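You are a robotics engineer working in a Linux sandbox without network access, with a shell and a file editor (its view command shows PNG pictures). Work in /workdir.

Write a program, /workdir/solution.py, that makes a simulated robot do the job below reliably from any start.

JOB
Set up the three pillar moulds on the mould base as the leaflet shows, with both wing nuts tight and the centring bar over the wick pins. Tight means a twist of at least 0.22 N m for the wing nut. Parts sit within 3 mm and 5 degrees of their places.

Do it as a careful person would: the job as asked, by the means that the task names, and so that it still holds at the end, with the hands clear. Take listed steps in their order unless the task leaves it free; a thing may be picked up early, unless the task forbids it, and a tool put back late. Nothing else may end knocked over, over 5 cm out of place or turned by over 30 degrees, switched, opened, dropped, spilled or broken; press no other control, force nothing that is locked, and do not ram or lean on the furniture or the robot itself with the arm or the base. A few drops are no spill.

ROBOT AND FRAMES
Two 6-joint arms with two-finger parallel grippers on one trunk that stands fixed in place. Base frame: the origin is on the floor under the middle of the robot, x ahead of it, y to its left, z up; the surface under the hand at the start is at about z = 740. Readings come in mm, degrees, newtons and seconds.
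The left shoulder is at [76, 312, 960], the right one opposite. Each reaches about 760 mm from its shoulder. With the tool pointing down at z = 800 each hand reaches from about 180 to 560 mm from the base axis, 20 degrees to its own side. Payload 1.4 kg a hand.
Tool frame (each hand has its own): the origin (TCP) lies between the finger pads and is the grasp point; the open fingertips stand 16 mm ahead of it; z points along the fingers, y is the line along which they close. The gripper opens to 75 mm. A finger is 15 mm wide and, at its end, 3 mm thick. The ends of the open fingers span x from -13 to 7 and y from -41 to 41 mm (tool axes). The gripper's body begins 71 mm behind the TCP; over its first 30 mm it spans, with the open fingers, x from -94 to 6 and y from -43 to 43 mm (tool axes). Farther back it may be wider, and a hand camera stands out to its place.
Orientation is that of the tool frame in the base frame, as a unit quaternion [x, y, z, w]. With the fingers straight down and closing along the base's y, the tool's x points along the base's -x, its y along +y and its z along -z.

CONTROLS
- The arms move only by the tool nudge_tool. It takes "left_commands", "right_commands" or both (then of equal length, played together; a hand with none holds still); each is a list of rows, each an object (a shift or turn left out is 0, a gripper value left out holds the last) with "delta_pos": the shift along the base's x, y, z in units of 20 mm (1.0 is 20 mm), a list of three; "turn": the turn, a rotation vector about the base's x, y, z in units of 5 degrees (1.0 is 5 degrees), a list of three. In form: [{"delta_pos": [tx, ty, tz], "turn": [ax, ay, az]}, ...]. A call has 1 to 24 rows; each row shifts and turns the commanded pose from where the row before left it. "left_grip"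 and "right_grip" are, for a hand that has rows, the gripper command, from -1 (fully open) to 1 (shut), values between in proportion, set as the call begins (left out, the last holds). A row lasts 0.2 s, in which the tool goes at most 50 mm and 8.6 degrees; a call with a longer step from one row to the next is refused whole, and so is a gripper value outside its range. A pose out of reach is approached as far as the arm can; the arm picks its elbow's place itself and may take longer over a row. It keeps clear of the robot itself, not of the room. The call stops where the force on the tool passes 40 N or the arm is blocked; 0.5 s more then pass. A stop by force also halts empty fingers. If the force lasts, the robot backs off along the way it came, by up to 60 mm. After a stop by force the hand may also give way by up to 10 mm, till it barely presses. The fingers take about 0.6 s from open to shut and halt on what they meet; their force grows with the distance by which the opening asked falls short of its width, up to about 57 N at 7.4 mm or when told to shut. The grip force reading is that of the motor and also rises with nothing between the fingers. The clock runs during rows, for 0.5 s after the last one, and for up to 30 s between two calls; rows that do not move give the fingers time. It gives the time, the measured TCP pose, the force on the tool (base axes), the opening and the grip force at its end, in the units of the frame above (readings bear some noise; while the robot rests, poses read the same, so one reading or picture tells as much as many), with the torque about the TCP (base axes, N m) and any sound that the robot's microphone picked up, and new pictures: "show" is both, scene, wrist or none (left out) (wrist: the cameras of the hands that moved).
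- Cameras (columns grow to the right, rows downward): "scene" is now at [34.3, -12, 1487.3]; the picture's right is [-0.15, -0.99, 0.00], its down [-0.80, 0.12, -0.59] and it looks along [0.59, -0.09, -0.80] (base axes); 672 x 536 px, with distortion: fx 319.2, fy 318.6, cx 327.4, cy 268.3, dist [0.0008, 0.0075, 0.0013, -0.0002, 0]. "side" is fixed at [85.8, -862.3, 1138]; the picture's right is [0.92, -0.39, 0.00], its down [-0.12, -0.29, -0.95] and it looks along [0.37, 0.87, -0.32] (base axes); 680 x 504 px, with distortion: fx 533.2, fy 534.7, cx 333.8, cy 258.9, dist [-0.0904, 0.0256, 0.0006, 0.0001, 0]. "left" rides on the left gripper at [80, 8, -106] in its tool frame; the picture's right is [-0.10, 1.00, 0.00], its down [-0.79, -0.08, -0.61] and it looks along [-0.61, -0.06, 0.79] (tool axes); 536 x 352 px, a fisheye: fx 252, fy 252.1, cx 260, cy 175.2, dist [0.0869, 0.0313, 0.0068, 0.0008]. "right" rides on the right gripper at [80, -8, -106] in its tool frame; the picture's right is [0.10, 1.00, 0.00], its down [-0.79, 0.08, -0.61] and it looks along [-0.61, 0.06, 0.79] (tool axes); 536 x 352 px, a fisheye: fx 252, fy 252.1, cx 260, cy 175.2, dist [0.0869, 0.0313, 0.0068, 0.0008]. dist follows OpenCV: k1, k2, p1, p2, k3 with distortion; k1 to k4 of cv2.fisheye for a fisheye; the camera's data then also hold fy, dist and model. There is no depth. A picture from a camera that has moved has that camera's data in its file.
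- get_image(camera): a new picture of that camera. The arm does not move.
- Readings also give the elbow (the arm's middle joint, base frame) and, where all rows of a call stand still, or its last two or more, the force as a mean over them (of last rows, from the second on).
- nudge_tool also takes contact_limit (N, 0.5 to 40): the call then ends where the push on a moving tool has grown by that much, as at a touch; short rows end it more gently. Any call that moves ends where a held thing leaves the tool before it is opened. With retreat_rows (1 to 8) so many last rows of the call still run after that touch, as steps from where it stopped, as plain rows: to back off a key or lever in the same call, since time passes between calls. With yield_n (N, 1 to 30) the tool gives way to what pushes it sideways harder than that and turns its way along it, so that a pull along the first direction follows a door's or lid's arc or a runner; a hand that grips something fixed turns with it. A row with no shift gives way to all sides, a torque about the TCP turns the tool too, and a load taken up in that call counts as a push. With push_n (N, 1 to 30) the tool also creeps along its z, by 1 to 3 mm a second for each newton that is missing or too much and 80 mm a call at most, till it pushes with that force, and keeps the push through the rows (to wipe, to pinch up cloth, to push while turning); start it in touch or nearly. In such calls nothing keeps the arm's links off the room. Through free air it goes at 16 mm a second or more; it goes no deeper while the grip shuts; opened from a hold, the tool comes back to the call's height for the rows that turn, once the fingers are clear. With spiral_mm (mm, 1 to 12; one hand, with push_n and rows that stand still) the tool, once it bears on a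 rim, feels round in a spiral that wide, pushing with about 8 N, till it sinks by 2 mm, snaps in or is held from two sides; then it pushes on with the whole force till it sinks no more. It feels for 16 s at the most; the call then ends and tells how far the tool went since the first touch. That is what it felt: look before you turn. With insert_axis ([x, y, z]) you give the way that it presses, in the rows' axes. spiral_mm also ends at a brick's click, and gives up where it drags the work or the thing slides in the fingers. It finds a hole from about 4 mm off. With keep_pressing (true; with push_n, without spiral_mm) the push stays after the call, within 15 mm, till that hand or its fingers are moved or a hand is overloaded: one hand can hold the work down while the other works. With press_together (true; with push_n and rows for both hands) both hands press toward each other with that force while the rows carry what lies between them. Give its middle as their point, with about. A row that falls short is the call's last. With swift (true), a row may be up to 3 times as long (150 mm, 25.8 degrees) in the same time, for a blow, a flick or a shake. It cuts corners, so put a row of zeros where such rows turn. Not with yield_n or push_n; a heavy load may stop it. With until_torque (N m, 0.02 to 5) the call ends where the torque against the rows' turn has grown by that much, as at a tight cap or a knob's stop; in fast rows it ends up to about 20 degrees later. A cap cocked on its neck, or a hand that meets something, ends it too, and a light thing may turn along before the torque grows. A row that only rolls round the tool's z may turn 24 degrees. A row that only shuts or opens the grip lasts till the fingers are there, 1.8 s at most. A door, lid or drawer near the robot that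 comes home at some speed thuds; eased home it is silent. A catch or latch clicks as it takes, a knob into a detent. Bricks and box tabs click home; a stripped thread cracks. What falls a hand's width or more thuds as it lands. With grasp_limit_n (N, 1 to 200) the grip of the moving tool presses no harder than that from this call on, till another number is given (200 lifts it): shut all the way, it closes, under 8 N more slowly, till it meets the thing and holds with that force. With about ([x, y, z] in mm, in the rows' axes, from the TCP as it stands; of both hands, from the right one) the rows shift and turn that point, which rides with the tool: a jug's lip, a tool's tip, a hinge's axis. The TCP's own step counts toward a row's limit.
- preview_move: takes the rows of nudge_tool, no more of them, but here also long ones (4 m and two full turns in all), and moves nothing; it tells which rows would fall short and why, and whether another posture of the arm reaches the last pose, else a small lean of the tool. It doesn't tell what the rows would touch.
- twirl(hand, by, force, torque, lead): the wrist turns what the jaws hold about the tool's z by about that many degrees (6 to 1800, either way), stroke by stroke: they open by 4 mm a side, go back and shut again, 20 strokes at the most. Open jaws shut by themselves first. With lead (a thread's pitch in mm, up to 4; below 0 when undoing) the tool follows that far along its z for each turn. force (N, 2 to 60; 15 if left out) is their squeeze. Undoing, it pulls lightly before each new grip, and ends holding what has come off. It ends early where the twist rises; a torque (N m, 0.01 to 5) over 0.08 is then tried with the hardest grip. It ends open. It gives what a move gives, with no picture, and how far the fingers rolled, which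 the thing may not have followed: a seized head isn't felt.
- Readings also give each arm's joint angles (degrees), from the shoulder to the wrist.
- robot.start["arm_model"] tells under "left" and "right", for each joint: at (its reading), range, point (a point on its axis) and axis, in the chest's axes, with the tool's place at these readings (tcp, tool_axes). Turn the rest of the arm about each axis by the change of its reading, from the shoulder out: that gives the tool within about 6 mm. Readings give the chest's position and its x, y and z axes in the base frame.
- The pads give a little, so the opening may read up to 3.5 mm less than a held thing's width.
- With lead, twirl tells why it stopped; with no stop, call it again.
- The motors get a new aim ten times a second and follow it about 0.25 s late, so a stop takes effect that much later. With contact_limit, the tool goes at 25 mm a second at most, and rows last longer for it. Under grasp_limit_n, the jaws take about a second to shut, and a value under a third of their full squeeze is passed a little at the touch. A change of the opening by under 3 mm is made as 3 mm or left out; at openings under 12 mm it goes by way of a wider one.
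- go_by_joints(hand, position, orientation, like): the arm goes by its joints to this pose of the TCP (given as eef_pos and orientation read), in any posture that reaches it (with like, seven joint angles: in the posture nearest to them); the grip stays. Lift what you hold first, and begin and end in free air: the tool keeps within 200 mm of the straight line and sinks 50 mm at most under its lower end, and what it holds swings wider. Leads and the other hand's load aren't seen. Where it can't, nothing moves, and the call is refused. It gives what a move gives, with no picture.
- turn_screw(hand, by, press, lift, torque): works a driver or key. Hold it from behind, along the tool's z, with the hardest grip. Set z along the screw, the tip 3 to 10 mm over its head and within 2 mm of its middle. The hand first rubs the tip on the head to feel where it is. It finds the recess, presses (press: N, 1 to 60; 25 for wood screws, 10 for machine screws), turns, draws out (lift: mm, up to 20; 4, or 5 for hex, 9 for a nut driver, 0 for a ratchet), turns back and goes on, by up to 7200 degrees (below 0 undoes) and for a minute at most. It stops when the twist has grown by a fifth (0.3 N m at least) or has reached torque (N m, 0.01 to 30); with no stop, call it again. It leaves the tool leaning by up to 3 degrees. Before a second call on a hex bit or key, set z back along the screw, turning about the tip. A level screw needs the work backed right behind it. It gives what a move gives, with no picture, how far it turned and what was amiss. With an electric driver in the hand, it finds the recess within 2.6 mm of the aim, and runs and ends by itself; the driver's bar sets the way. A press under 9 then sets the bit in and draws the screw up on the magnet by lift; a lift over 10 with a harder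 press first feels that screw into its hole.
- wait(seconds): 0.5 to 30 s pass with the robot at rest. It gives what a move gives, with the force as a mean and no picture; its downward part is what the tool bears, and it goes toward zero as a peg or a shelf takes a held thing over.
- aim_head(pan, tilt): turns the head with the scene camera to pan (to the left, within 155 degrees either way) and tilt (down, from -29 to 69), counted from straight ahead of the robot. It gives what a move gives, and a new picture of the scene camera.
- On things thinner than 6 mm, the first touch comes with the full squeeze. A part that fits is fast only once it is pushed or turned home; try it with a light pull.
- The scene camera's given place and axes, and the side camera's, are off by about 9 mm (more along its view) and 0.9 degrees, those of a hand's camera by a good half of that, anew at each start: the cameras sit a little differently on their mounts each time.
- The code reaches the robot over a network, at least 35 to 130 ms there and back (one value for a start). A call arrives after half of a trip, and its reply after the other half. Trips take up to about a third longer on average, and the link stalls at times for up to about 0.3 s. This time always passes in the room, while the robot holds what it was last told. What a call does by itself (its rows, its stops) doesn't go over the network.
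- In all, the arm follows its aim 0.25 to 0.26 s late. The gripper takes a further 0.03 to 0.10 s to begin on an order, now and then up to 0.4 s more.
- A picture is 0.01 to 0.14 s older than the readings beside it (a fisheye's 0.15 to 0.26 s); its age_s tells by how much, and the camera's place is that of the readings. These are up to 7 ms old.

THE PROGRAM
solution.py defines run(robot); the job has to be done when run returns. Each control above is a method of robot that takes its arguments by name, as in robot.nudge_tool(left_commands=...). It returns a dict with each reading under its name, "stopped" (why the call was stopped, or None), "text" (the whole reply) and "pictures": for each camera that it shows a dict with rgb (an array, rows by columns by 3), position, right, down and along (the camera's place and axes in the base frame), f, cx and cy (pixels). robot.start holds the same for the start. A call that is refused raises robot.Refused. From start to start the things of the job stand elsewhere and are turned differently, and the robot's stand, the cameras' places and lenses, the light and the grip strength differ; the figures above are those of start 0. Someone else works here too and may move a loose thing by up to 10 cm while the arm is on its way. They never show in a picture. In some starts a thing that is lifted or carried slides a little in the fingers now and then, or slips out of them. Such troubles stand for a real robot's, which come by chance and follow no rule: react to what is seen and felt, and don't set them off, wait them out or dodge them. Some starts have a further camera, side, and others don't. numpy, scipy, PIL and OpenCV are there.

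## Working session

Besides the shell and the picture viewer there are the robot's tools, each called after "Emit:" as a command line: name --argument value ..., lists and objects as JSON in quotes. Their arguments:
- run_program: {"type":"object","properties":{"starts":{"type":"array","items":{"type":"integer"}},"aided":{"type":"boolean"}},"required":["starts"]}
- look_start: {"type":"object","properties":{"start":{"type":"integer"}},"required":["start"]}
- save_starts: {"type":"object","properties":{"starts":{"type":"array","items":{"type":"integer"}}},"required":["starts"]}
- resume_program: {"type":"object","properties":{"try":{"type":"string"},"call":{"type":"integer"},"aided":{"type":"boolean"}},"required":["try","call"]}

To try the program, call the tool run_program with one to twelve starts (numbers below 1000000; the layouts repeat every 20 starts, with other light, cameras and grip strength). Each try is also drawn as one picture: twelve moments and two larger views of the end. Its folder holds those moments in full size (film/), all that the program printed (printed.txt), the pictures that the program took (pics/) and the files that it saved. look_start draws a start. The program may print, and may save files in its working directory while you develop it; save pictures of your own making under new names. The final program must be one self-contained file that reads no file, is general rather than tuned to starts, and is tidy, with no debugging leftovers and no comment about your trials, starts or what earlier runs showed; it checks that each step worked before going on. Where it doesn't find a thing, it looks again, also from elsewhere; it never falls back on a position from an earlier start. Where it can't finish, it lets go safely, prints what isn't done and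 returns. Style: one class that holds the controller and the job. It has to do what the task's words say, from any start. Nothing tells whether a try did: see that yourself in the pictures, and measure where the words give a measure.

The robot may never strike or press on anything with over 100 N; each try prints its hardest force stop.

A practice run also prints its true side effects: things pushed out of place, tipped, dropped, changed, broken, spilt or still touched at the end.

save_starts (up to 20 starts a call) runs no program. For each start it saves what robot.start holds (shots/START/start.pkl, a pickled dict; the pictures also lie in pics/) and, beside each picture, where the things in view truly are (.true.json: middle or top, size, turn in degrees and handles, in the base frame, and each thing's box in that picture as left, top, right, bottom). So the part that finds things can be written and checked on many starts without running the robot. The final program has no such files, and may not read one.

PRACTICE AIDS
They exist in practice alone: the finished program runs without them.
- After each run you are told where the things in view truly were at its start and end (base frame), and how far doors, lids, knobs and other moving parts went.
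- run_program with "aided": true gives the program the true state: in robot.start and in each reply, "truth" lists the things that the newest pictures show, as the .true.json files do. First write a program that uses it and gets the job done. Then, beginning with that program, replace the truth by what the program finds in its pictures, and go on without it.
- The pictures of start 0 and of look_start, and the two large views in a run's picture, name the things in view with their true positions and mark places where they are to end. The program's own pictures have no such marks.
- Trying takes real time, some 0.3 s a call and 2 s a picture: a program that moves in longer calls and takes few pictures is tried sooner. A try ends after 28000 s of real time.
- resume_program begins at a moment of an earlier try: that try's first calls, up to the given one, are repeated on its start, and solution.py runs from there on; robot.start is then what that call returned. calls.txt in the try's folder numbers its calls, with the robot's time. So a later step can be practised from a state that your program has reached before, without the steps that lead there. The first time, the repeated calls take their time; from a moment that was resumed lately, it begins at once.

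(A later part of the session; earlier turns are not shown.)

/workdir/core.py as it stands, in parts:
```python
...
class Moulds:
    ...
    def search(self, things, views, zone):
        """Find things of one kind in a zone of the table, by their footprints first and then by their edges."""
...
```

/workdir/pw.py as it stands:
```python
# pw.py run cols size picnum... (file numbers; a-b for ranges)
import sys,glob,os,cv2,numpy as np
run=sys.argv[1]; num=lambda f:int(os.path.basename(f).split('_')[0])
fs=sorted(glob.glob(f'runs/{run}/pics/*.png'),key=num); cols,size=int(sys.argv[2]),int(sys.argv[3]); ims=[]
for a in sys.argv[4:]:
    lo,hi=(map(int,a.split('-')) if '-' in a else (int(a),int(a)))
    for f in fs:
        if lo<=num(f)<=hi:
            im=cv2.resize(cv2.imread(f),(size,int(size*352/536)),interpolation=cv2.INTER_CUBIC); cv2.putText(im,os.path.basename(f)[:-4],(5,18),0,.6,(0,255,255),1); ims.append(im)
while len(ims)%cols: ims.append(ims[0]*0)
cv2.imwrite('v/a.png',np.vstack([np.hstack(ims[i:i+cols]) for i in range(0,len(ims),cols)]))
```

Emit:
run_program --starts '[417,407,413,414,400,403,406,409,412,419]'

```text
start 417: the program ran to its end; ended at 2454 s after 1485 calls; force stops 0; side effects: none; picture: runs/053_start417/film.png
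truly, at the start (base frame, mm): mould base middle [481.0, -36.0, 798.0], turned 20.0 degrees; small seal middle [387.0, 225.0, 755.0], turned -68.0 degrees; wick pin middle [551.0, 317.0, 814.0], turned -88.0 degrees; small mould tube middle [503.0, 196.0, 789.0], turned -27.0 degrees; medium seal middle [605.0, 179.0, 753.0], turned 86.0 degrees; wick pin middle [553.0, 247.0, 814.0], turned -88.0 degrees; medium mould tube middle [465.0, 272.0, 789.0], turned -100.0 degrees; large seal middle [387.0, 314.0, 755.0], turned -88.0 degrees; wick pin middle [555.0, 178.0, 814.0], turned -88.0 degrees; large mould tube middle [351.0, 85.0, 765.0], turned -9.0 degrees; clamp plate middle [460.0, -321.0, 761.0], turned 0.0 degrees; centring bar middle [415.0, -473.0, 746.0], turned -131.0 degrees; wing nut middle [407.0, -190.0, 755.0], turned -51.0 degrees; wing nut middle [353.0, -214.0, 755.0], turned 85.0 degrees; seal board middle [462.0, 245.0, 755.0], turned -88.0 degrees; clamp board middle [460.0, -295.0, 749.0], turned -90.0 degrees
truly, at the end (base frame, mm): mould base middle [481.0, -36.0, 798.0], turned 20.0 degrees; small seal middle [425.0, -57.0, 765.0], turned -137.0 degrees; wick pin middle [538.0, -16.0, 808.0], turned -109.0 degrees; small mould tube middle [425.0, -57.0, 803.0], turned -37.0 degrees; medium seal middle [481.0, -36.0, 765.0], turned 65.0 degrees; wick pin middle [482.0, -36.0, 808.0], turned -111.0 degrees; medium mould tube middle [481.0, -35.0, 803.0], turned -127.0 degrees; large seal middle [538.0, -15.0, 765.0], turned -71.0 degrees; wick pin middle [425.0, -57.0, 808.0], turned -108.0 degrees; large mould tube middle [537.0, -14.0, 803.0], turned -100.0 degrees; clamp plate middle [481.0, -36.0, 846.0], turned 20.0 degrees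; centring bar middle [482.0, -37.0, 855.0], turned -160.0 degrees; wing nut middle [581.0, 1.0, 859.0], turned -1.0 degrees; wing nut middle [382.0, -72.0, 859.0], turned 119.0 degrees; seal board middle [461.0, 244.0, 755.0], turned -88.0 degrees; clamp board middle [460.0, -295.0, 749.0], turned -90.0 degrees
medium tube: things are not where they were
wing nut: it has turned in the fingers
The moulds are set up.

start 407: the program ran to its end; ended at 2155 s after 1267 calls; force stops 0; side effects: none; picture: runs/053_start407/film.png
truly, at the start (base frame, mm): mould base middle [376.0, -114.0, 798.0], turned -149.0 degrees; small seal middle [497.0, 216.0, 753.0], turned -98.0 degrees; wick pin middle [451.0, 224.0, 814.0], turned -90.0 degrees; small mould tube middle [279.0, -17.0, 757.0], turned -180.0 degrees; medium seal middle [498.0, 91.0, 753.0], turned -96.0 degrees; wick pin middle [451.0, 154.0, 814.0], turned -90.0 degrees; medium mould tube middle [376.0, 334.0, 761.0], turned 176.0 degrees; large seal middle [281.0, 152.0, 755.0], turned 91.0 degrees; wick pin middle [451.0, 85.0, 814.0], turned -90.0 degrees; large mould tube middle [367.0, 195.0, 789.0], turned 89.0 degrees; clamp plate middle [360.0, -421.0, 761.0], turned 0.0 degrees; centring bar middle [404.0, -539.0, 752.0], turned 94.0 degrees; wing nut middle [287.0, -341.0, 755.0], turned -5.0 degrees; wing nut middle [406.0, -290.0, 755.0], turned 45.0 degrees; black bag middle [90.0, 766.0, 949.0], its own corners [[-42.0, 570.0, 948.0], [221.0, 570.0, 951.0], [221.0, 970.0, 948.0], [-42.0, 970.0, 948.0]], 100% lying open; clamp board middle [360.0, -395.0, 749.0], turned -90.0 degrees
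truly, at the end (base frame, mm): mould base middle [376.0, -114.0, 798.0], turned -149.0 degrees; small seal middle [427.0, -83.0, 765.0], turned -141.0 degrees; wick pin middle [428.0, -82.0, 808.0], turned -113.0 degrees; small mould tube middle [427.0, -83.0, 803.0], turned -37.0 degrees; medium seal middle [376.0, -113.0, 765.0], turned -144.0 degrees; wick pin middle [376.0, -113.0, 808.0], turned -155.0 degrees; medium mould tube middle [376.0, -113.0, 803.0], turned -51.0 degrees; large seal middle [325.0, -145.0, 765.0], turned 163.0 degrees; wick pin middle [325.0, -144.0, 808.0], turned -105.0 degrees; large mould tube middle [325.0, -145.0, 803.0], turned 105.0 degrees; clamp plate middle [376.0, -113.0, 846.0], turned -149.0 degrees; centring bar middle [377.0, -113.0, 855.0], turned -149.0 degrees; wing nut middle [467.0, -59.0, 859.0], turned 97.0 degrees; wing nut middle [285.0, -168.0, 859.0], turned 122.0 degrees; clamp board middle [360.0, -395.0, 749.0], turned -90.0 degrees; seal board middle [360.0, 155.0, 755.0], turned -90.0 degrees
large wick pin: things are not where they were
The moulds are set up.

start 413: the program ran to its end; ended at 2036 s after 1225 calls; force stops 0; side effects: none; picture: runs/053_start413/film.png
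truly, at the start (base frame, mm): mould base middle [326.0, -75.0, 798.0], turned 59.0 degrees; small seal middle [311.0, 320.0, 755.0], turned -93.0 degrees; wick pin middle [450.0, 307.0, 814.0], turned -87.0 degrees; small mould tube middle [551.0, 276.0, 757.0], turned 93.0 degrees; medium seal middle [244.0, 215.0, 755.0], turned -126.0 degrees; wick pin middle [454.0, 238.0, 814.0], turned -87.0 degrees; medium mould tube middle [399.0, 291.0, 789.0], turned -170.0 degrees; large seal middle [238.0, 299.0, 755.0], turned 114.0 degrees; wick pin middle [457.0, 168.0, 814.0], turned -87.0 degrees; large mould tube middle [359.0, 156.0, 789.0], turned 180.0 degrees; clamp plate middle [360.0, -371.0, 761.0], turned 0.0 degrees; centring bar middle [309.0, -486.0, 751.0], turned 28.0 degrees; wing nut middle [259.0, -278.0, 755.0], turned -28.0 degrees; wing nut middle [429.0, -224.0, 748.0], turned -167.0 degrees; seal board middle [362.0, 234.0, 755.0], turned -87.0 degrees; clamp board middle [360.0, -345.0, 749.0], turned -90.0 degrees
truly, at the end (base frame, mm): mould base middle [326.0, -75.0, 798.0], turned 58.0 degrees; small seal middle [295.0, -126.0, 765.0], turned -142.0 degrees; wick pin middle [358.0, -24.0, 808.0], turned -146.0 degrees; small mould tube middle [295.0, -125.0, 803.0], turned 53.0 degrees; medium seal middle [327.0, -76.0, 765.0], turned -126.0 degrees; wick pin middle [327.0, -75.0, 808.0], turned -150.0 degrees; medium mould tube middle [326.0, -75.0, 803.0], turned 115.0 degrees; large seal middle [358.0, -24.0, 765.0], turned 23.0 degrees; wick pin middle [295.0, -126.0, 808.0], turned -103.0 degrees; large mould tube middle [357.0, -24.0, 803.0], turned 105.0 degrees; clamp plate middle [326.0, -75.0, 846.0], turned 58.0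 degrees; centring bar middle [327.0, -75.0, 855.0], turned 58.0 degrees; wing nut middle [271.0, -166.0, 859.0], turned -66.0 degrees; wing nut middle [382.0, 15.0, 859.0], turned -65.0 degrees; seal board middle [362.0, 234.0, 755.0], turned -87.0 degrees; clamp board middle [361.0, -345.0, 749.0], turned -90.0 degrees
The moulds are set up.

start 414: the program ran to its end; ended at 1150 s after 665 calls; force stops 0; side effects: none; picture: runs/053_start414/film.png
truly, at the start (base frame, mm): mould base middle [395.0, -113.0, 798.0], turned -30.0 degrees; small seal middle [289.0, 155.0, 755.0], turned 45.0 degrees; wick pin middle [501.0, 224.0, 814.0], turned -90.0 degrees; small mould tube middle [464.0, 62.0, 789.0], turned -163.0 degrees; medium seal middle [276.0, 79.0, 754.0], turned -66.0 degrees; wick pin middle [501.0, 154.0, 814.0], turned -90.0 degrees; medium mould tube middle [601.0, 177.0, 761.0], turned 94.0 degrees; large seal middle [334.0, 258.0, 755.0], turned 98.0 degrees; wick pin middle [501.0, 85.0, 814.0], turned -90.0 degrees; large mould tube middle [408.0, 157.0, 789.0], turned 44.0 degrees; clamp plate middle [410.0, -421.0, 761.0], turned 0.0 degrees; centring bar middle [364.0, -527.0, 752.0], turned -143.0 degrees; wing nut middle [493.0, -313.0, 755.0], turned -87.0 degrees; wing nut middle [356.0, -306.0, 755.0], turned -152.0 degrees; black bag middle [140.0, 766.0, 949.0], its own corners [[8.0, 570.0, 948.0], [271.0, 570.0, 951.0], [271.0, 970.0, 948.0], [8.0, 970.0, 948.0]], 100% lying open; clamp board middle [410.0, -395.0, 749.0], turned -90.0 degrees
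truly, at the end (base frame, mm): mould base middle [395.0, -113.0, 798.0], turned -30.0 degrees; small seal middle [343.0, -83.0, 766.0], turned 64.0 degrees; wick pin middle [343.0, -85.0, 808.0], turned -177.0 degrees; small mould tube middle [464.0, 62.0, 789.0], turned -163.0 degrees; medium seal middle [395.0, -113.0, 765.0], turned 12.0 degrees; wick pin middle [394.0, -111.0, 808.0], turned -167.0 degrees; medium mould tube middle [876.0, 233.0, 761.0], turned -163.0 degrees; large seal middle [446.0, -144.0, 766.0], turned -26.0 degrees; wick pin middle [446.0, -146.0, 808.0], turned -72.0 degrees; large mould tube middle [447.0, -144.0, 803.0], turned -45.0 degrees; clamp plate middle [410.0, -421.0, 761.0], turned 0.0 degrees; centring bar middle [364.0, -527.0, 752.0], turned -143.0 degrees; wing nut middle [493.0, -313.0, 755.0], turned -87.0 degrees; wing nut middle [356.0, -306.0, 755.0], turned -152.0 degrees; seal board middle [410.0, 155.0, 755.0], turned -90.0 degrees; clamp board middle [410.0, -395.0, 749.0], turned -90.0 degrees
medium tube: it slipped out of the fingers
Cannot go on: the medium tube is nowhere to be seen
Not done: medium tube not in place, small tube not in place, clamp plate not in place, wing nut not in place, wing nut not in place, centring bar not in place, wing nut not tight, wing nut not tight

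start 400: the program ran to its end; ended at 2056 s after 1224 calls; force stops 0; side effects: none; picture: runs/053_start400/film.png
truly, at the start (base frame, mm): mould base middle [400.0, -120.0, 798.0], turned -178.0 degrees; small seal middle [549.0, 208.0, 753.0], turned -70.0 degrees; wick pin middle [501.0, 274.0, 814.0], turned -90.0 degrees; small mould tube middle [396.0, 46.0, 757.0], turned -2.0 degrees; medium seal middle [301.0, 93.0, 755.0], turned -111.0 degrees; wick pin middle [501.0, 204.0, 814.0], turned -90.0 degrees; medium mould tube middle [470.0, 360.0, 761.0], turned -179.0 degrees; large seal middle [328.0, 187.0, 755.0], turned 122.0 degrees; wick pin middle [501.0, 135.0, 814.0], turned -90.0 degrees; large mould tube middle [408.0, 257.0, 789.0], turned -85.0 degrees; clamp plate middle [410.0, -371.0, 761.0], turned 0.0 degrees; centring bar middle [410.0, -443.0, 764.0], turned -1.0 degrees; wing nut middle [423.0, -221.0, 748.0], turned 66.0 degrees; wing nut middle [521.0, -255.0, 755.0], turned 103.0 degrees; clamp board middle [410.0, -345.0, 749.0], turned -90.0 degrees; black bag middle [140.0, 816.0, 949.0], its own corners [[8.0, 620.0, 948.0], [271.0, 620.0, 951.0], [271.0, 1020.0, 948.0], [8.0, 1020.0, 948.0]], 100% lying open
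truly, at the end (base frame, mm): mould base middle [400.0, -120.0, 798.0], turned -178.0 degrees; small seal middle [460.0, -118.0, 765.0], turned -35.0 degrees; wick pin middle [460.0, -118.0, 808.0], turned -141.0 degrees; small mould tube middle [461.0, -118.0, 803.0], turned -149.0 degrees; medium seal middle [400.0, -120.0, 765.0], turned -98.0 degrees; wick pin middle [400.0, -120.0, 808.0], turned -117.0 degrees; medium mould tube middle [400.0, -119.0, 803.0], turned 2.0 degrees; large seal middle [340.0, -122.0, 765.0], turned 142.0 degrees; wick pin middle [340.0, -122.0, 808.0], turned -69.0 degrees; large mould tube middle [341.0, -121.0, 803.0], turned -101.0 degrees; clamp plate middle [400.0, -120.0, 846.0], turned -179.0 degrees; centring bar middle [400.0, -120.0, 855.0], turned 2.0 degrees; wing nut middle [294.0, -123.0, 859.0], turned 117.0 degrees; wing nut middle [506.0, -117.0, 859.0], turned 87.0 degrees; seal board middle [409.0, 205.0, 755.0], turned -90.0 degrees; clamp board middle [410.0, -345.0, 749.0], turned -90.0 degrees
wing nut: the fingers did not close on it
The moulds are set up.

start 403: the program ran to its end; ended at 1047 s after 615 calls; force stops 0; side effects: pm pin0 on the floor; pm seal2 on the floor; picture: runs/053_start403/film.png
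truly, at the start (base frame, mm): mould base middle [484.0, -177.0, 798.0], turned 148.0 degrees; small seal middle [423.0, 101.0, 755.0], turned -7.0 degrees; wick pin middle [607.0, 179.0, 814.0], turned -86.0 degrees; small mould tube middle [481.0, 79.0, 789.0], turned -6.0 degrees; medium seal middle [478.0, 5.0, 755.0], turned -159.0 degrees; wick pin middle [612.0, 109.0, 814.0], turned -86.0 degrees; medium mould tube middle [553.0, 270.0, 761.0], turned -3.0 degrees; large seal middle [387.0, 195.0, 755.0], turned -50.0 degrees; wick pin middle [616.0, 40.0, 814.0], turned -86.0 degrees; large mould tube middle [571.0, 123.0, 789.0], turned 7.0 degrees; clamp plate middle [510.0, -471.0, 761.0], turned 0.0 degrees; centring bar middle [516.0, -635.0, 746.0], turned 30.0 degrees; wing nut middle [396.0, -319.0, 746.0], turned -158.0 degrees; wing nut middle [456.0, -396.0, 755.0], turned 33.0 degrees; black bag middle [240.0, 716.0, 949.0], its own corners [[108.0, 520.0, 948.0], [371.0, 520.0, 951.0], [371.0, 920.0, 948.0], [108.0, 920.0, 948.0]], 100% lying open; candle pack middle [-40.0, 610.0, 989.0], turned 1.0 degrees
truly, at the end (base frame, mm): mould base middle [484.0, -177.0, 798.0], turned 149.0 degrees; small seal middle [535.0, -209.0, 765.0], turned -35.0 degrees; wick pin middle [534.0, -151.0, 18.0], turned -29.0 degrees; small mould tube middle [481.0, 79.0, 789.0], turned -6.0 degrees; medium seal middle [484.0, -177.0, 766.0], turned -159.0 degrees; wick pin middle [485.0, -176.0, 774.0], turned -136.0 degrees; medium mould tube middle [553.0, 270.0, 761.0], turned -3.0 degrees; large seal middle [493.0, -153.0, 29.0], turned -68.0 degrees; wick pin middle [538.0, -208.0, 808.0], turned -69.0 degrees; large mould tube middle [572.0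, 121.0, 789.0], turned 7.0 degrees; clamp plate middle [510.0, -471.0, 761.0], turned 0.0 degrees; centring bar middle [516.0, -635.0, 746.0], turned 30.0 degrees; wing nut middle [396.0, -319.0, 746.0], turned -158.0 degrees; wing nut middle [456.0, -396.0, 755.0], turned 33.0 degrees; candle pack middle [-40.0, 609.0, 973.0], turned -1.0 degrees; candle pack middle [-40.0, 610.0, 989.0], turned 1.0 degrees
Cannot go on: the large seal has left its place
Not done: large seal not in place, large tube not in place, medium tube not in place, small tube not in place, clamp plate not in place, wing nut not in place, wing nut not in place, centring bar not in place, wing nut not tight, wing nut not tight

start 406: the program ran to its end; ended at 2707 s after 1607 calls; force stops 0; side effects: none; picture: runs/053_start406/film.png
truly, at the start (base frame, mm): mould base middle [517.0, -85.0, 798.0], turned 100.0 degrees; small seal middle [383.0, 153.0, 752.0], turned -20.0 degrees; wick pin middle [599.0, 289.0, 814.0], turned -82.0 degrees; small mould tube middle [532.0, 152.0, 789.0], turned 14.0 degrees; medium seal middle [456.0, 126.0, 755.0], turned -82.0 degrees; wick pin middle [609.0, 220.0, 814.0], turned -82.0 degrees; medium mould tube middle [514.0, 302.0, 789.0], turned 91.0 degrees; large seal middle [388.0, 251.0, 755.0], turned -114.0 degrees; wick pin middle [617.0, 151.0, 814.0], turned -82.0 degrees; large mould tube middle [560.0, 218.0, 789.0], turned -63.0 degrees; clamp plate middle [494.0, -367.0, 761.0], turned 1.0 degrees; centring bar middle [480.0, -490.0, 751.0], turned 34.0 degrees; wing nut middle [377.0, -303.0, 755.0], turned -64.0 degrees; wing nut middle [367.0, -249.0, 754.0], turned -165.0 degrees; black bag middle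 [240.0, 815.0, 949.0], its own corners [[108.0, 620.0, 948.0], [372.0, 620.0, 951.0], [372.0, 1020.0, 948.0], [108.0, 1020.0, 948.0]], 100% lying open; candle pack middle [-40.0, 709.0, 973.0], turned -1.0 degrees
truly, at the end (base frame, mm): mould base middle [517.0, -85.0, 798.0], turned 100.0 degrees; small seal middle [526.0, -144.0, 765.0], turned -159.0 degrees; wick pin middle [508.0, -25.0, 808.0], turned -134.0 degrees; small mould tube middle [526.0, -144.0, 803.0], turned -22.0 degrees; medium seal middle [517.0, -84.0, 765.0], turned -150.0 degrees; wick pin middle [517.0, -84.0, 808.0], turned -89.0 degrees; medium mould tube middle [517.0, -84.0, 803.0], turned 143.0 degrees; large seal middle [507.0, -26.0, 765.0], turned -82.0 degrees; wick pin middle [527.0, -144.0, 808.0], turned -127.0 degrees; large mould tube middle [507.0, -25.0, 803.0], turned -81.0 degrees; clamp plate middle [517.0, -85.0, 846.0], turned 99.0 degrees; centring bar middle [517.0, -84.0, 855.0], turned 99.0 degrees; wing nut middle [499.0, 20.0, 859.0], turned 78.0 degrees; wing nut middle [534.0, -189.0, 859.0], turned 77.0 degrees; seal board middle [517.0, 208.0, 755.0], turned -83.0 degrees
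wing nut: something is in the way
The moulds are set up.

start 409: the program ran to its end; ended at 2384 s after 1436 calls; force stops 0; side effects: none; picture: runs/053_start409/film.png
truly, at the start (base frame, mm): mould base middle [441.0, -280.0, 798.0], turned -178.0 degrees; small seal middle [323.0, 9.0, 753.0], turned 71.0 degrees; wick pin middle [551.0, 124.0, 814.0], turned -90.0 degrees; small mould tube middle [578.0, 215.0, 757.0], turned -7.0 degrees; medium seal middle [355.0, -60.0, 754.0], turned -3.0 degrees; wick pin middle [551.0, 54.0, 814.0], turned -90.0 degrees; medium mould tube middle [483.0, 161.0, 789.0], turned 13.0 degrees; large seal middle [367.0, 164.0, 755.0], turned -46.0 degrees; wick pin middle [551.0, -15.0, 814.0], turned -90.0 degrees; large mould tube middle [459.0, 57.0, 789.0], turned 24.0 degrees; clamp plate middle [460.0, -521.0, 761.0], turned 0.0 degrees; centring bar middle [420.0, -662.0, 756.0], turned 105.0 degrees; wing nut middle [319.0, -454.0, 748.0], turned -63.0 degrees; wing nut middle [367.0, -390.0, 754.0], turned 105.0 degrees; black bag middle [190.0, 666.0, 949.0], its own corners [[58.0, 470.0, 948.0], [321.0, 470.0, 951.0], [321.0, 870.0, 948.0], [58.0, 870.0, 948.0]], 100% lying open; seal board middle [460.0, 55.0, 755.0], turned -90.0 degrees
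truly, at the end (base frame, mm): mould base middle [441.0, -280.0, 798.0], turned -178.0 degrees; small seal middle [501.0, -278.0, 765.0], turned 53.0 degrees; wick pin middle [502.0, -278.0, 808.0], turned -71.0 degrees; small mould tube middle [501.0, -277.0, 803.0], turned -82.0 degrees; medium seal middle [441.0, -280.0, 765.0], turned -59.0 degrees; wick pin middle [441.0, -279.0, 808.0], turned -54.0 degrees; medium mould tube middle [441.0, -279.0, 803.0], turned -33.0 degrees; large seal middle [381.0, -281.0, 765.0], turned -49.0 degrees; wick pin middle [381.0, -281.0, 808.0], turned -111.0 degrees; large mould tube middle [381.0, -281.0, 803.0], turned 9.0 degrees; clamp plate middle [442.0, -279.0, 846.0], turned -178.0 degrees; centring bar middle [442.0, -279.0, 855.0], turned -179.0 degrees; wing nut middle [547.0, -277.0, 859.0], turned 60.0 degrees; wing nut middle [335.0, -283.0, 859.0], turned 74.0 degrees; candle pack middle [-90.0, 559.0, 973.0], turned -1.0 degrees; candle pack middle [-90.0, 560.0, 989.0], turned 1.0 degrees
The moulds are set up.

start 412: the program ran to its end; ended at 1428 s after 821 calls; force stops 0; side effects: none; picture: runs/053_start412/film.png
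truly, at the start (base frame, mm): mould base middle [482.0, -173.0, 798.0], turned 16.0 degrees; small seal middle [448.0, 230.0, 752.0], turned 133.0 degrees; wick pin middle [557.0, 169.0, 814.0], turned -93.0 degrees; small mould tube middle [414.0, 108.0, 789.0], turned 171.0 degrees; medium seal middle [331.0, 67.0, 755.0], turned 146.0 degrees; wick pin middle [553.0, 99.0, 814.0], turned -93.0 degrees; medium mould tube middle [665.0, 138.0, 761.0], turned 103.0 degrees; large seal middle [364.0, 193.0, 755.0], turned 38.0 degrees; wick pin middle [548.0, 30.0, 814.0], turned -93.0 degrees; large mould tube middle [474.0, 103.0, 789.0], turned -93.0 degrees; clamp plate middle [460.0, -471.0, 761.0], turned 0.0 degrees; centring bar middle [420.0, -614.0, 746.0], turned -161.0 degrees; wing nut middle [372.0, -347.0, 755.0], turned -79.0 degrees; wing nut middle [604.0, -365.0, 746.0], turned -78.0 degrees; black bag middle [190.0, 716.0, 949.0], its own corners [[58.0, 520.0, 948.0], [321.0, 520.0, 951.0], [321.0, 920.0, 948.0], [58.0, 920.0, 948.0]], 100% lying open; candle pack middle [-90.0, 610.0, 989.0], turned 1.0 degrees
truly, at the end (base frame, mm): 
medium tube: it is not where it was
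medium tube: it is not where it was
medium tube: it is not where it was
medium tube: it is not where it was
medium tube: it is not where it was
medium tube: it is not where it was
medium tube: it is not where it was
medium tube: it is not where it was
medium tube: it is not where it was
medium tube: it is not where it was
medium tube: the fingers did not close on it
medium tube: the fingers did not close on it
medium tube: things are not where they were
medium tube: it is not where it was
medium tube: things are not where they were
Cannot go on: the medium tube could not be set up
Not done: medium tube not in place, small tube not in place, clamp plate not in place, wing nut not in place, wing nut not in place, centring bar not in place, wing nut not tight, wing nut not tight

start 419: the program ran to its end; ended at 2615 s after 1534 calls; force stops 0; side effects: none; picture: runs/053_start419/film.png
truly, at the start (base frame, mm): mould base middle [441.0, 77.0, 798.0], turned 8.0 degrees; small seal middle [434.0, 323.0, 755.0], turned 178.0 degrees; wick pin middle [502.0, 374.0, 814.0], turned -90.0 degrees; small mould tube middle [590.0, 264.0, 757.0], turned -89.0 degrees; medium seal middle [420.0, 251.0, 755.0], turned 172.0 degrees; wick pin middle [502.0, 304.0, 814.0], turned -90.0 degrees; medium mould tube middle [588.0, 331.0, 761.0], turned -96.0 degrees; large seal middle [452.0, 402.0, 755.0], turned -170.0 degrees; wick pin middle [500.0, 235.0, 814.0], turned -90.0 degrees; large mould tube middle [278.0, 433.0, 784.0], turned 54.0 degrees; clamp plate middle [405.0, -267.0, 761.0], turned 1.0 degrees; centring bar middle [351.0, -372.0, 753.0], turned 43.0 degrees; wing nut middle [335.0, -142.0, 755.0], turned -60.0 degrees;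 wing nut middle [491.0, -201.0, 755.0], turned 102.0 degrees; seal board middle [410.0, 305.0, 755.0], turned -90.0 degrees; clamp board middle [405.0, -241.0, 749.0], turned -89.0 degrees
truly, at the end (base frame, mm): mould base middle [441.0, 77.0, 798.0], turned 8.0 degrees; small seal middle [381.0, 69.0, 765.0], turned 89.0 degrees; wick pin middle [500.0, 86.0, 808.0], turned 114.0 degrees; small mould tube middle [381.0, 69.0, 803.0], turned -54.0 degrees; medium seal middle [440.0, 77.0, 765.0], turned 176.0 degrees; wick pin middle [440.0, 77.0, 808.0], turned -144.0 degrees; medium mould tube middle [440.0, 78.0, 803.0], turned -86.0 degrees; large seal middle [500.0, 86.0, 765.0], turned -140.0 degrees; wick pin middle [381.0, 68.0, 808.0], turned -154.0 degrees; large mould tube middle [499.0, 86.0, 803.0], turned -74.0 degrees; clamp plate middle [440.0, 77.0, 846.0], turned 8.0 degrees; centring bar middle [440.0, 77.0, 855.0], turned 8.0 degrees; wing nut middle [546.0, 92.0, 859.0], turned -17.0 degrees; wing nut middle [336.0, 62.0, 859.0], turned 117.0 degrees; seal board middle [410.0, 305.0, 755.0], turned -90.0 degrees; clamp board middle [405.0, -242.0, 749.0], turned -89.0 degrees
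medium seal: things are not where they were
The moulds are set up.
```

```bash
cd /workdir; cmp solution.py sol_053.py && echo same; for s in 403 414 412; do echo $s; ls runs/053_start$s/pics | grep png | sort -n | tail -n +60 | sed 's/_left.png/l/;s/_right.png/r/' | tr '\n' ' '; echo; done
```

```text
same
403
259l 262l 269r 282r 288r 300r 304r 308l 311l 316l 325l 332l 339l 355l 359l 362l 367l 373l 383l 390l 397l 413l 419l 438l 444l 463l 469l 488l 496l 505l 515l 526l 534l 538l 544l 547l 553r 564r 571r 577r 595r 601r 617r 621r 627l 630l 634l 648l 654l 660l 
414
256l 259l 264l 279l 285l 298l 302l 305l 308l 315r 325r 331r 338r 353r 357r 361l 364l 368l 379l 386l 392l 406l 410l 414l 417l 421l 430l 438l 442l 459l 463l 466l 469l 475r 490r 496r 507r 512r 516l 519l 523l 538l 541l 544l 547l 550l 554r 557r 560r 563r 567r 571l 574l 577l 580l 583l 588r 592r 595r 598r 601r 605r 608r 611r 614r 617r 622l 625l 628l 631l 634l 638r 641r 644r 647r 650r 655r 658r 661r 664r 667r 672l 675l 678l 681l 684l 689r 692r 695r 698r 701r 705r 709r 712r 715r 718r 
412
257l 260l 265l 278l 285l 296l 301l 304l 307l 311l 322l 329l 335l 355l 361l 377l 381l 386l 390l 394l 404l 411l 418l 431l 436l 439l 442l 446l 454l 463l 469l 484l 488l 491l 494l 500r 515r 521r 532r 536r 541l 544l 547l 550l 553l 557r 560r 563r 566r 569r 574l 577l 580l 583l 586l 591r 594r 597r 601r 604r 608r 611r 614r 617r 620r 624r 627r 631r 634r 637r 641r 644r 647r 652r 655r 658r 662r 665r 668r 672r 675r 678r 683r 686r 689r 693r 696r 699r 703r 706r 709r 714r 717r 720r 724r 727r 730r 734r 746r 749r 753r 762r 765r 769l 773l 776l 779l 783l 787r 790r 793r 796r 799r 802r 805r 809r 812r 815r 820l 823l 826l 829l 832l 836r 839r 842r 845r 848r 852l 855l 860l 871l 
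```

View /workdir/runs/053_start403/film.png

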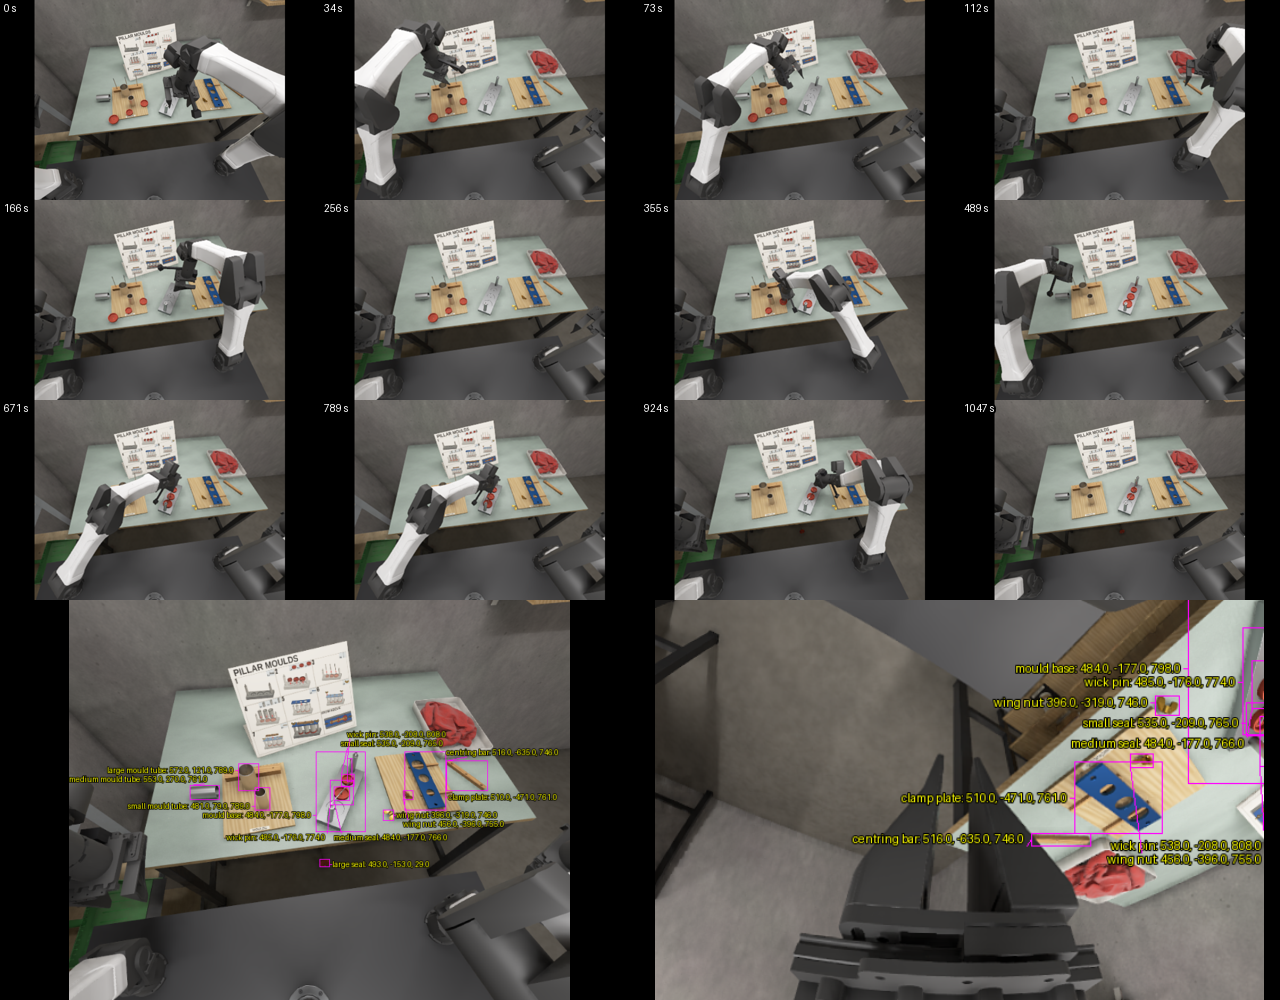

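```bash
cd /workdir; python pw.py 053_start403 4 420 332-544; cat runs/053_start403/calls.txt | sed -n 330,520p | awk '{printf "%s:%s%s ", $1, $2, ($4=="nudge_tool"?"":substr($4,1,1))}' | cut -c1-2600
```

```text
330:576.1 331:577.8 332:578.9 333:580.1 334:581.3 335:582.3 336:584.5 337:588.7 338:589.8w 339:589.9g 340:592.0 341:593.4 342:594.5 343:595.8 344:597.0 345:598.0w 346:598.2g 347:599.7 348:600.9 349:602.1 350:603.3 351:604.4w 352:604.5g 353:605.8 354:607.1 355:608.3 356:610.3 357:611.9 358:613.5 359:616.7 360:620.0 361:623.2 362:626.4 363:629.6 364:632.8 365:634.4 366:635.5w 367:635.5g 368:637.1 369:638.3 370:639.5 371:640.7 372:641.8w 373:641.8g 374:643.1 375:644.4 376:645.5 377:647.0 378:649.0 379:650.6 380:652.2 381:655.4 382:658.6 383:661.8 384:665.0 385:668.2 386:671.4 387:674.6 388:677.8 389:679.8 390:680.9w 391:681.0g 392:682.5 393:683.7 394:684.9 395:686.1 396:687.2w 397:687.3g 398:688.6 399:689.8 400:691.0 401:692.2 402:694.2 403:695.8 404:697.4 405:700.6 406:703.8 407:707.0 408:710.2 409:713.4 410:716.6 411:719.8 412:723.0 413:725.0 414:726.1w 415:726.2g 416:727.7 417:728.9 418:730.1 419:731.3 420:732.4w 421:732.5g 422:733.8 423:735.0 424:736.2 425:737.4 426:739.4 427:741.0 428:742.4 429:743.8 430:747.0 431:750.1 432:753.3 433:756.5 434:759.8 435:763.0 436:766.2 437:768.2 438:769.3w 439:769.4g 440:770.9 441:772.1 442:773.3 443:774.5 444:777.7 445:778.9 446:780.0w 447:780.1g 448:781.6 449:783.0 450:784.4 451:785.8 452:789.0 453:790.2 454:791.3w 455:791.4g 456:792.9 457:794.3 458:795.7 459:797.1 460:798.7 461:800.1 462:803.7 463:805.3 464:806.4w 465:806.5g 466:807.8 467:809.0 468:810.2 469:811.4 470:813.4 471:814.8 472:818.0 473:819.1 474:820.2w 475:821.3w 476:821.4g 477:822.7 478:823.9 479:827.1 480:830.3 481:831.5 482:832.6w 483:832.7g 484:833.9 485:836.5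 486:837.5w 487:837.6g 488:840.2 489:842.2 490:843.3w 491:844.4w 492:845.5w 493:845.5g 494:849.9 495:851.0w 496:851.0g 497:856.0 498:856.9 499:862.6 500:863.8 501:864.9w 502:865.0g 503:866.6 504:868.4 505:869.8 506:871.0 507:872.2 508:873.2 509:875.5 510:879.0 511:880.1w 512:880.2g 513:881.9 514:883.0 515:884.2 516:885.5 517:886.7 518:887.7w 519:887.8g 520:889.4 
```

View /workdir/v/a.png

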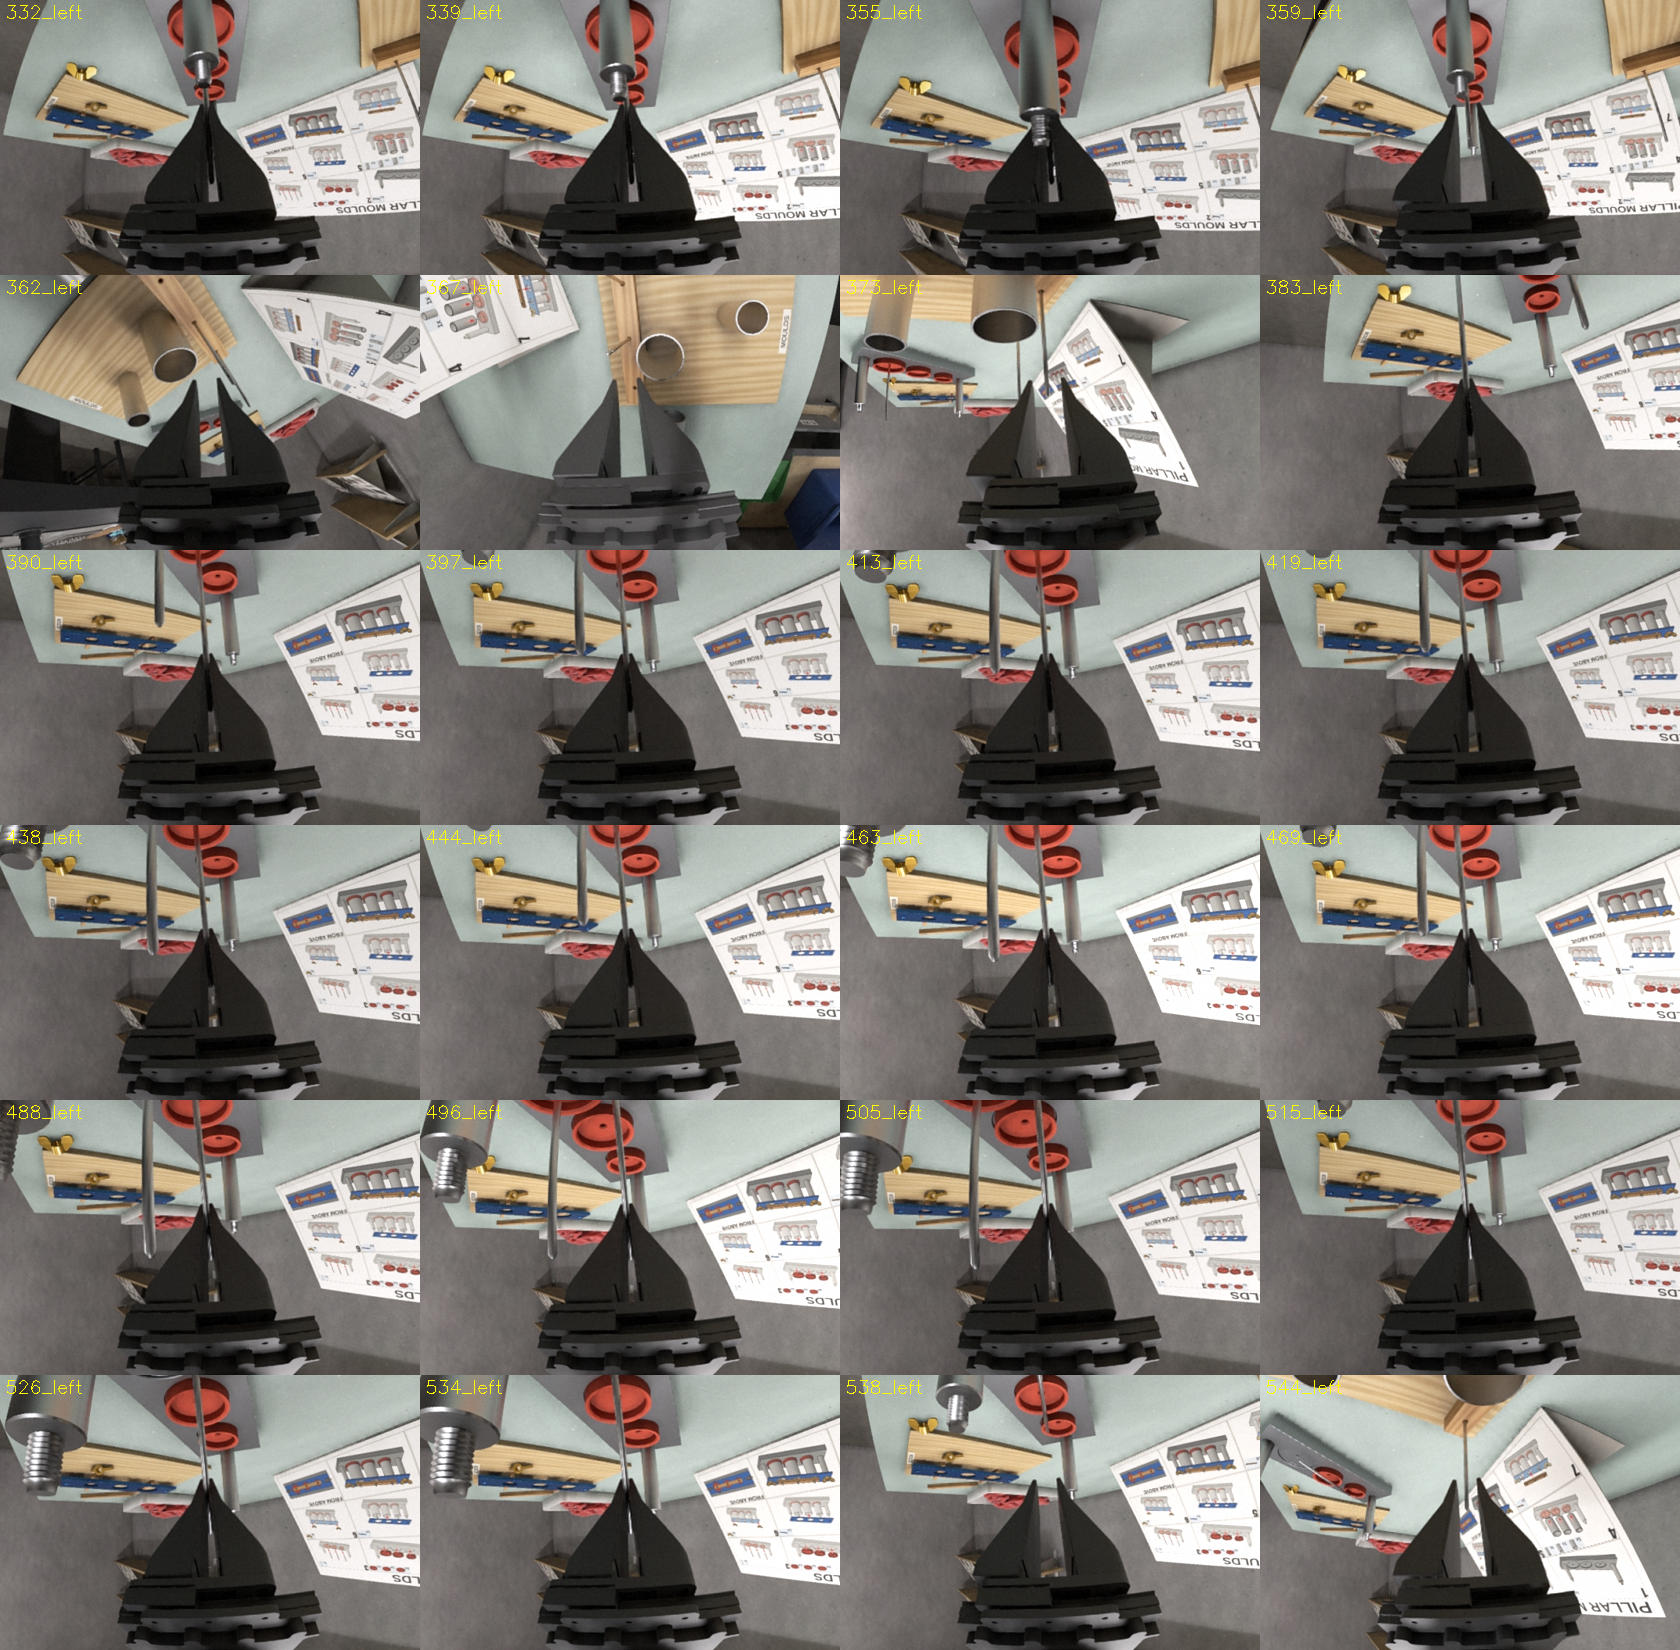

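```bash
cd /workdir; cat > ps.py <<'E'
import glob,re,numpy as np
R=[]
for d in sorted(glob.glob('runs/04[0-9]_start*/log.txt')+glob.glob('runs/051_*/log.txt')):
    L=[l for l in open(d).read().split('\n') if l.startswith('>>')]; run=d[5:-8]; cur=None
    for l in L:
        if l.startswith('>> PLAN'):
            cur=None
            if 'wick pin' in l:
                m=re.search(r'PLAN (\w+) wick pin (\w+) cost (\S+) final \w+ grasp (\d+).*tilts (\d+) (\d+)',l); g=int(m.group(4))
                cur=[(70,85,100)[g%3] if g<21 else 120,int(m.group(6)),float(m.group(3)),m.group(1),m.group(2),run,[]]; R.append(cur)
        if cur and l.startswith('>> lower'): cur[-1].append('l%.0f'%float(l.split('[')[1].split(']')[0].split()[2]))
        if cur and l.startswith('>> press'): cur[-1].append('p%.0f'%float(l.split('[')[1].split(']')[0].split()[2]))
for r in sorted(R):
    if r[0]>70 or r[1]>50 or len(r[-1])>4: print(*r[:-1],' '.join(r[-1]))
print(len(R), np.bincount([len(r[-1])//2 for r in R]))
E
python ps.py; python pw.py 053_start414 4 420 490-550
```

```text
Traceback (most recent call last):
  File "/workdir/ps.py", line 9, in <module>
    m=re.search(r'PLAN (\w+) wick pin (\w+) cost (\S+) final \w+ grasp (\d+).*tilts (\d+) (\d+)',l); g=int(m.group(4))
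                                                                                                           ^^^^^^^
AttributeError: 'NoneType' object has no attribute 'group'
```

View /workdir/v/a.png

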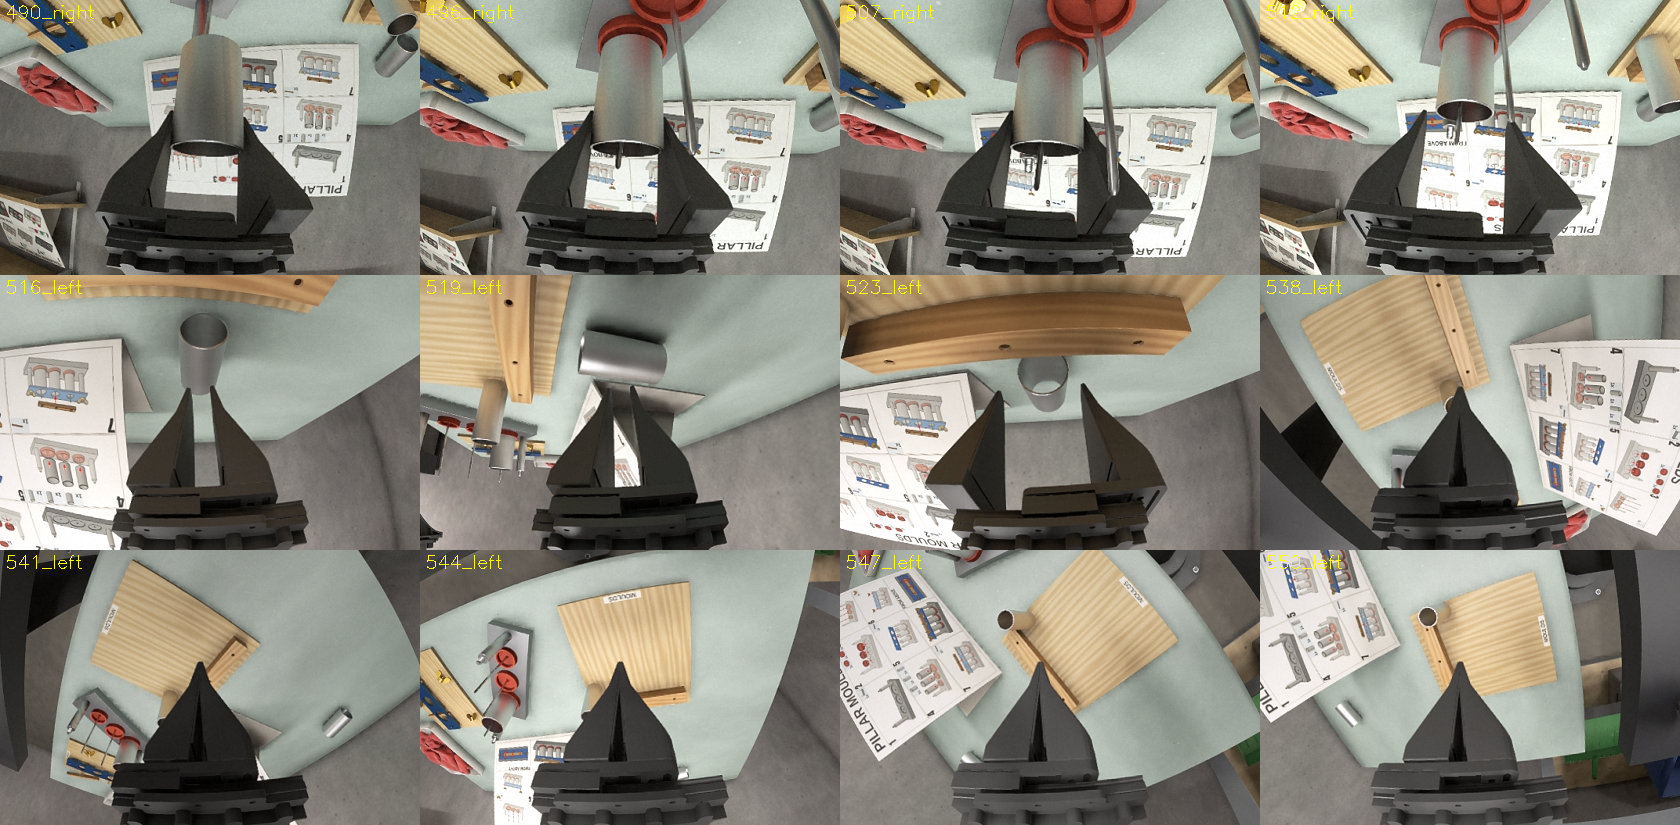

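```bash
cd /workdir; sed -i "s/            if 'wick pin' in l:/            if 'wick pin' in l and 'tilts' in l and 'rough' not in l:/" ps.py; python ps.py; grep -n get_image runs/053_start414/calls.txt | sed -n 100,112p | tr '\n' ';'; echo; sed -n 510,545p runs/053_start414/calls.txt | tr '\n' ';'; echo; python pw.py 053_start412 5 336 536-553 727-765
```

```text
70 6 6.3 large left 045_start18 l14 p15 l14 p15 l14 p14 l12 p1
70 56 12.9 small right 040_start3 l-1 p-1
70 56 13.0 small right 046_start103 l-2 p-2
85 6 6.8 large left 046_start105 l13 p14 l13 p14 l13 p15 l-1 p1
85 36 11.0 large left 040_start3 l11 p-3
85 36 11.3 large left 046_start103 l10 p-3
85 36 12.2 large left 048_start214 l15 p-1
85 36 12.4 large right 045_start14 l-2 p-2
100 26 10.8 medium left 045_start2 l13 p-1
100 26 10.8 medium left 046_start2 l8 p-2
100 36 12.1 medium left 045_start6 l15 p16 l12 p4
100 36 12.3 medium left 046_start6 l11 p-3
100 36 12.3 medium left 051_start306 l9 p0
100 46 14.5 medium left 040_start3 l10 p-4
100 46 14.6 medium left 046_start103 l7 p-4
107 [ 1 90 14  0  2]
501:501 806.2 s get_image;505:505 816.4 s get_image;508:508 820.6 s get_image;511:511 823.8 s get_image;514:514 828.6 s get_image;517:517 832.8 s get_image;521:521 846.5 s get_image;524:524 849.9 s get_image;527:527 853.9 s get_image;530:530 858.1 s get_image;533:533 862.3 s get_image;538:538 874.2 s get_image;541:541 878.2 s get_image;
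510 823.8 s wait;511 823.8 s get_image;512 827.5 s nudge_tool;513 828.5 s wait;514 828.6 s get_image;515 831.6 s nudge_tool;516 832.7 s wait;517 832.8 s get_image;518 840.4 s nudge_tool;519 845.4 s nudge_tool;520 846.5 s wait;521 846.5 s get_image;522 848.8 s nudge_tool;523 849.8 s wait;524 849.9 s get_image;525 852.8 s nudge_tool;526 853.8 s wait;527 853.9 s get_image;528 857.0 s nudge_tool;529 858.0 s wait;530 858.1 s get_image;531 861.1 s nudge_tool;532 862.2 s wait;533 862.3 s get_image;534 866.0 s nudge_tool;535 871.5 s nudge_tool;536 873.0 s nudge_tool;537 874.1 s wait;538 874.2 s get_image;539 877.0 s nudge_tool;540 878.1 s wait;541 878.2 s get_image;542 881.0 s nudge_tool;543 882.1 s wait;544 882.1 s get_image;545 884.2 s nudge_tool;
```

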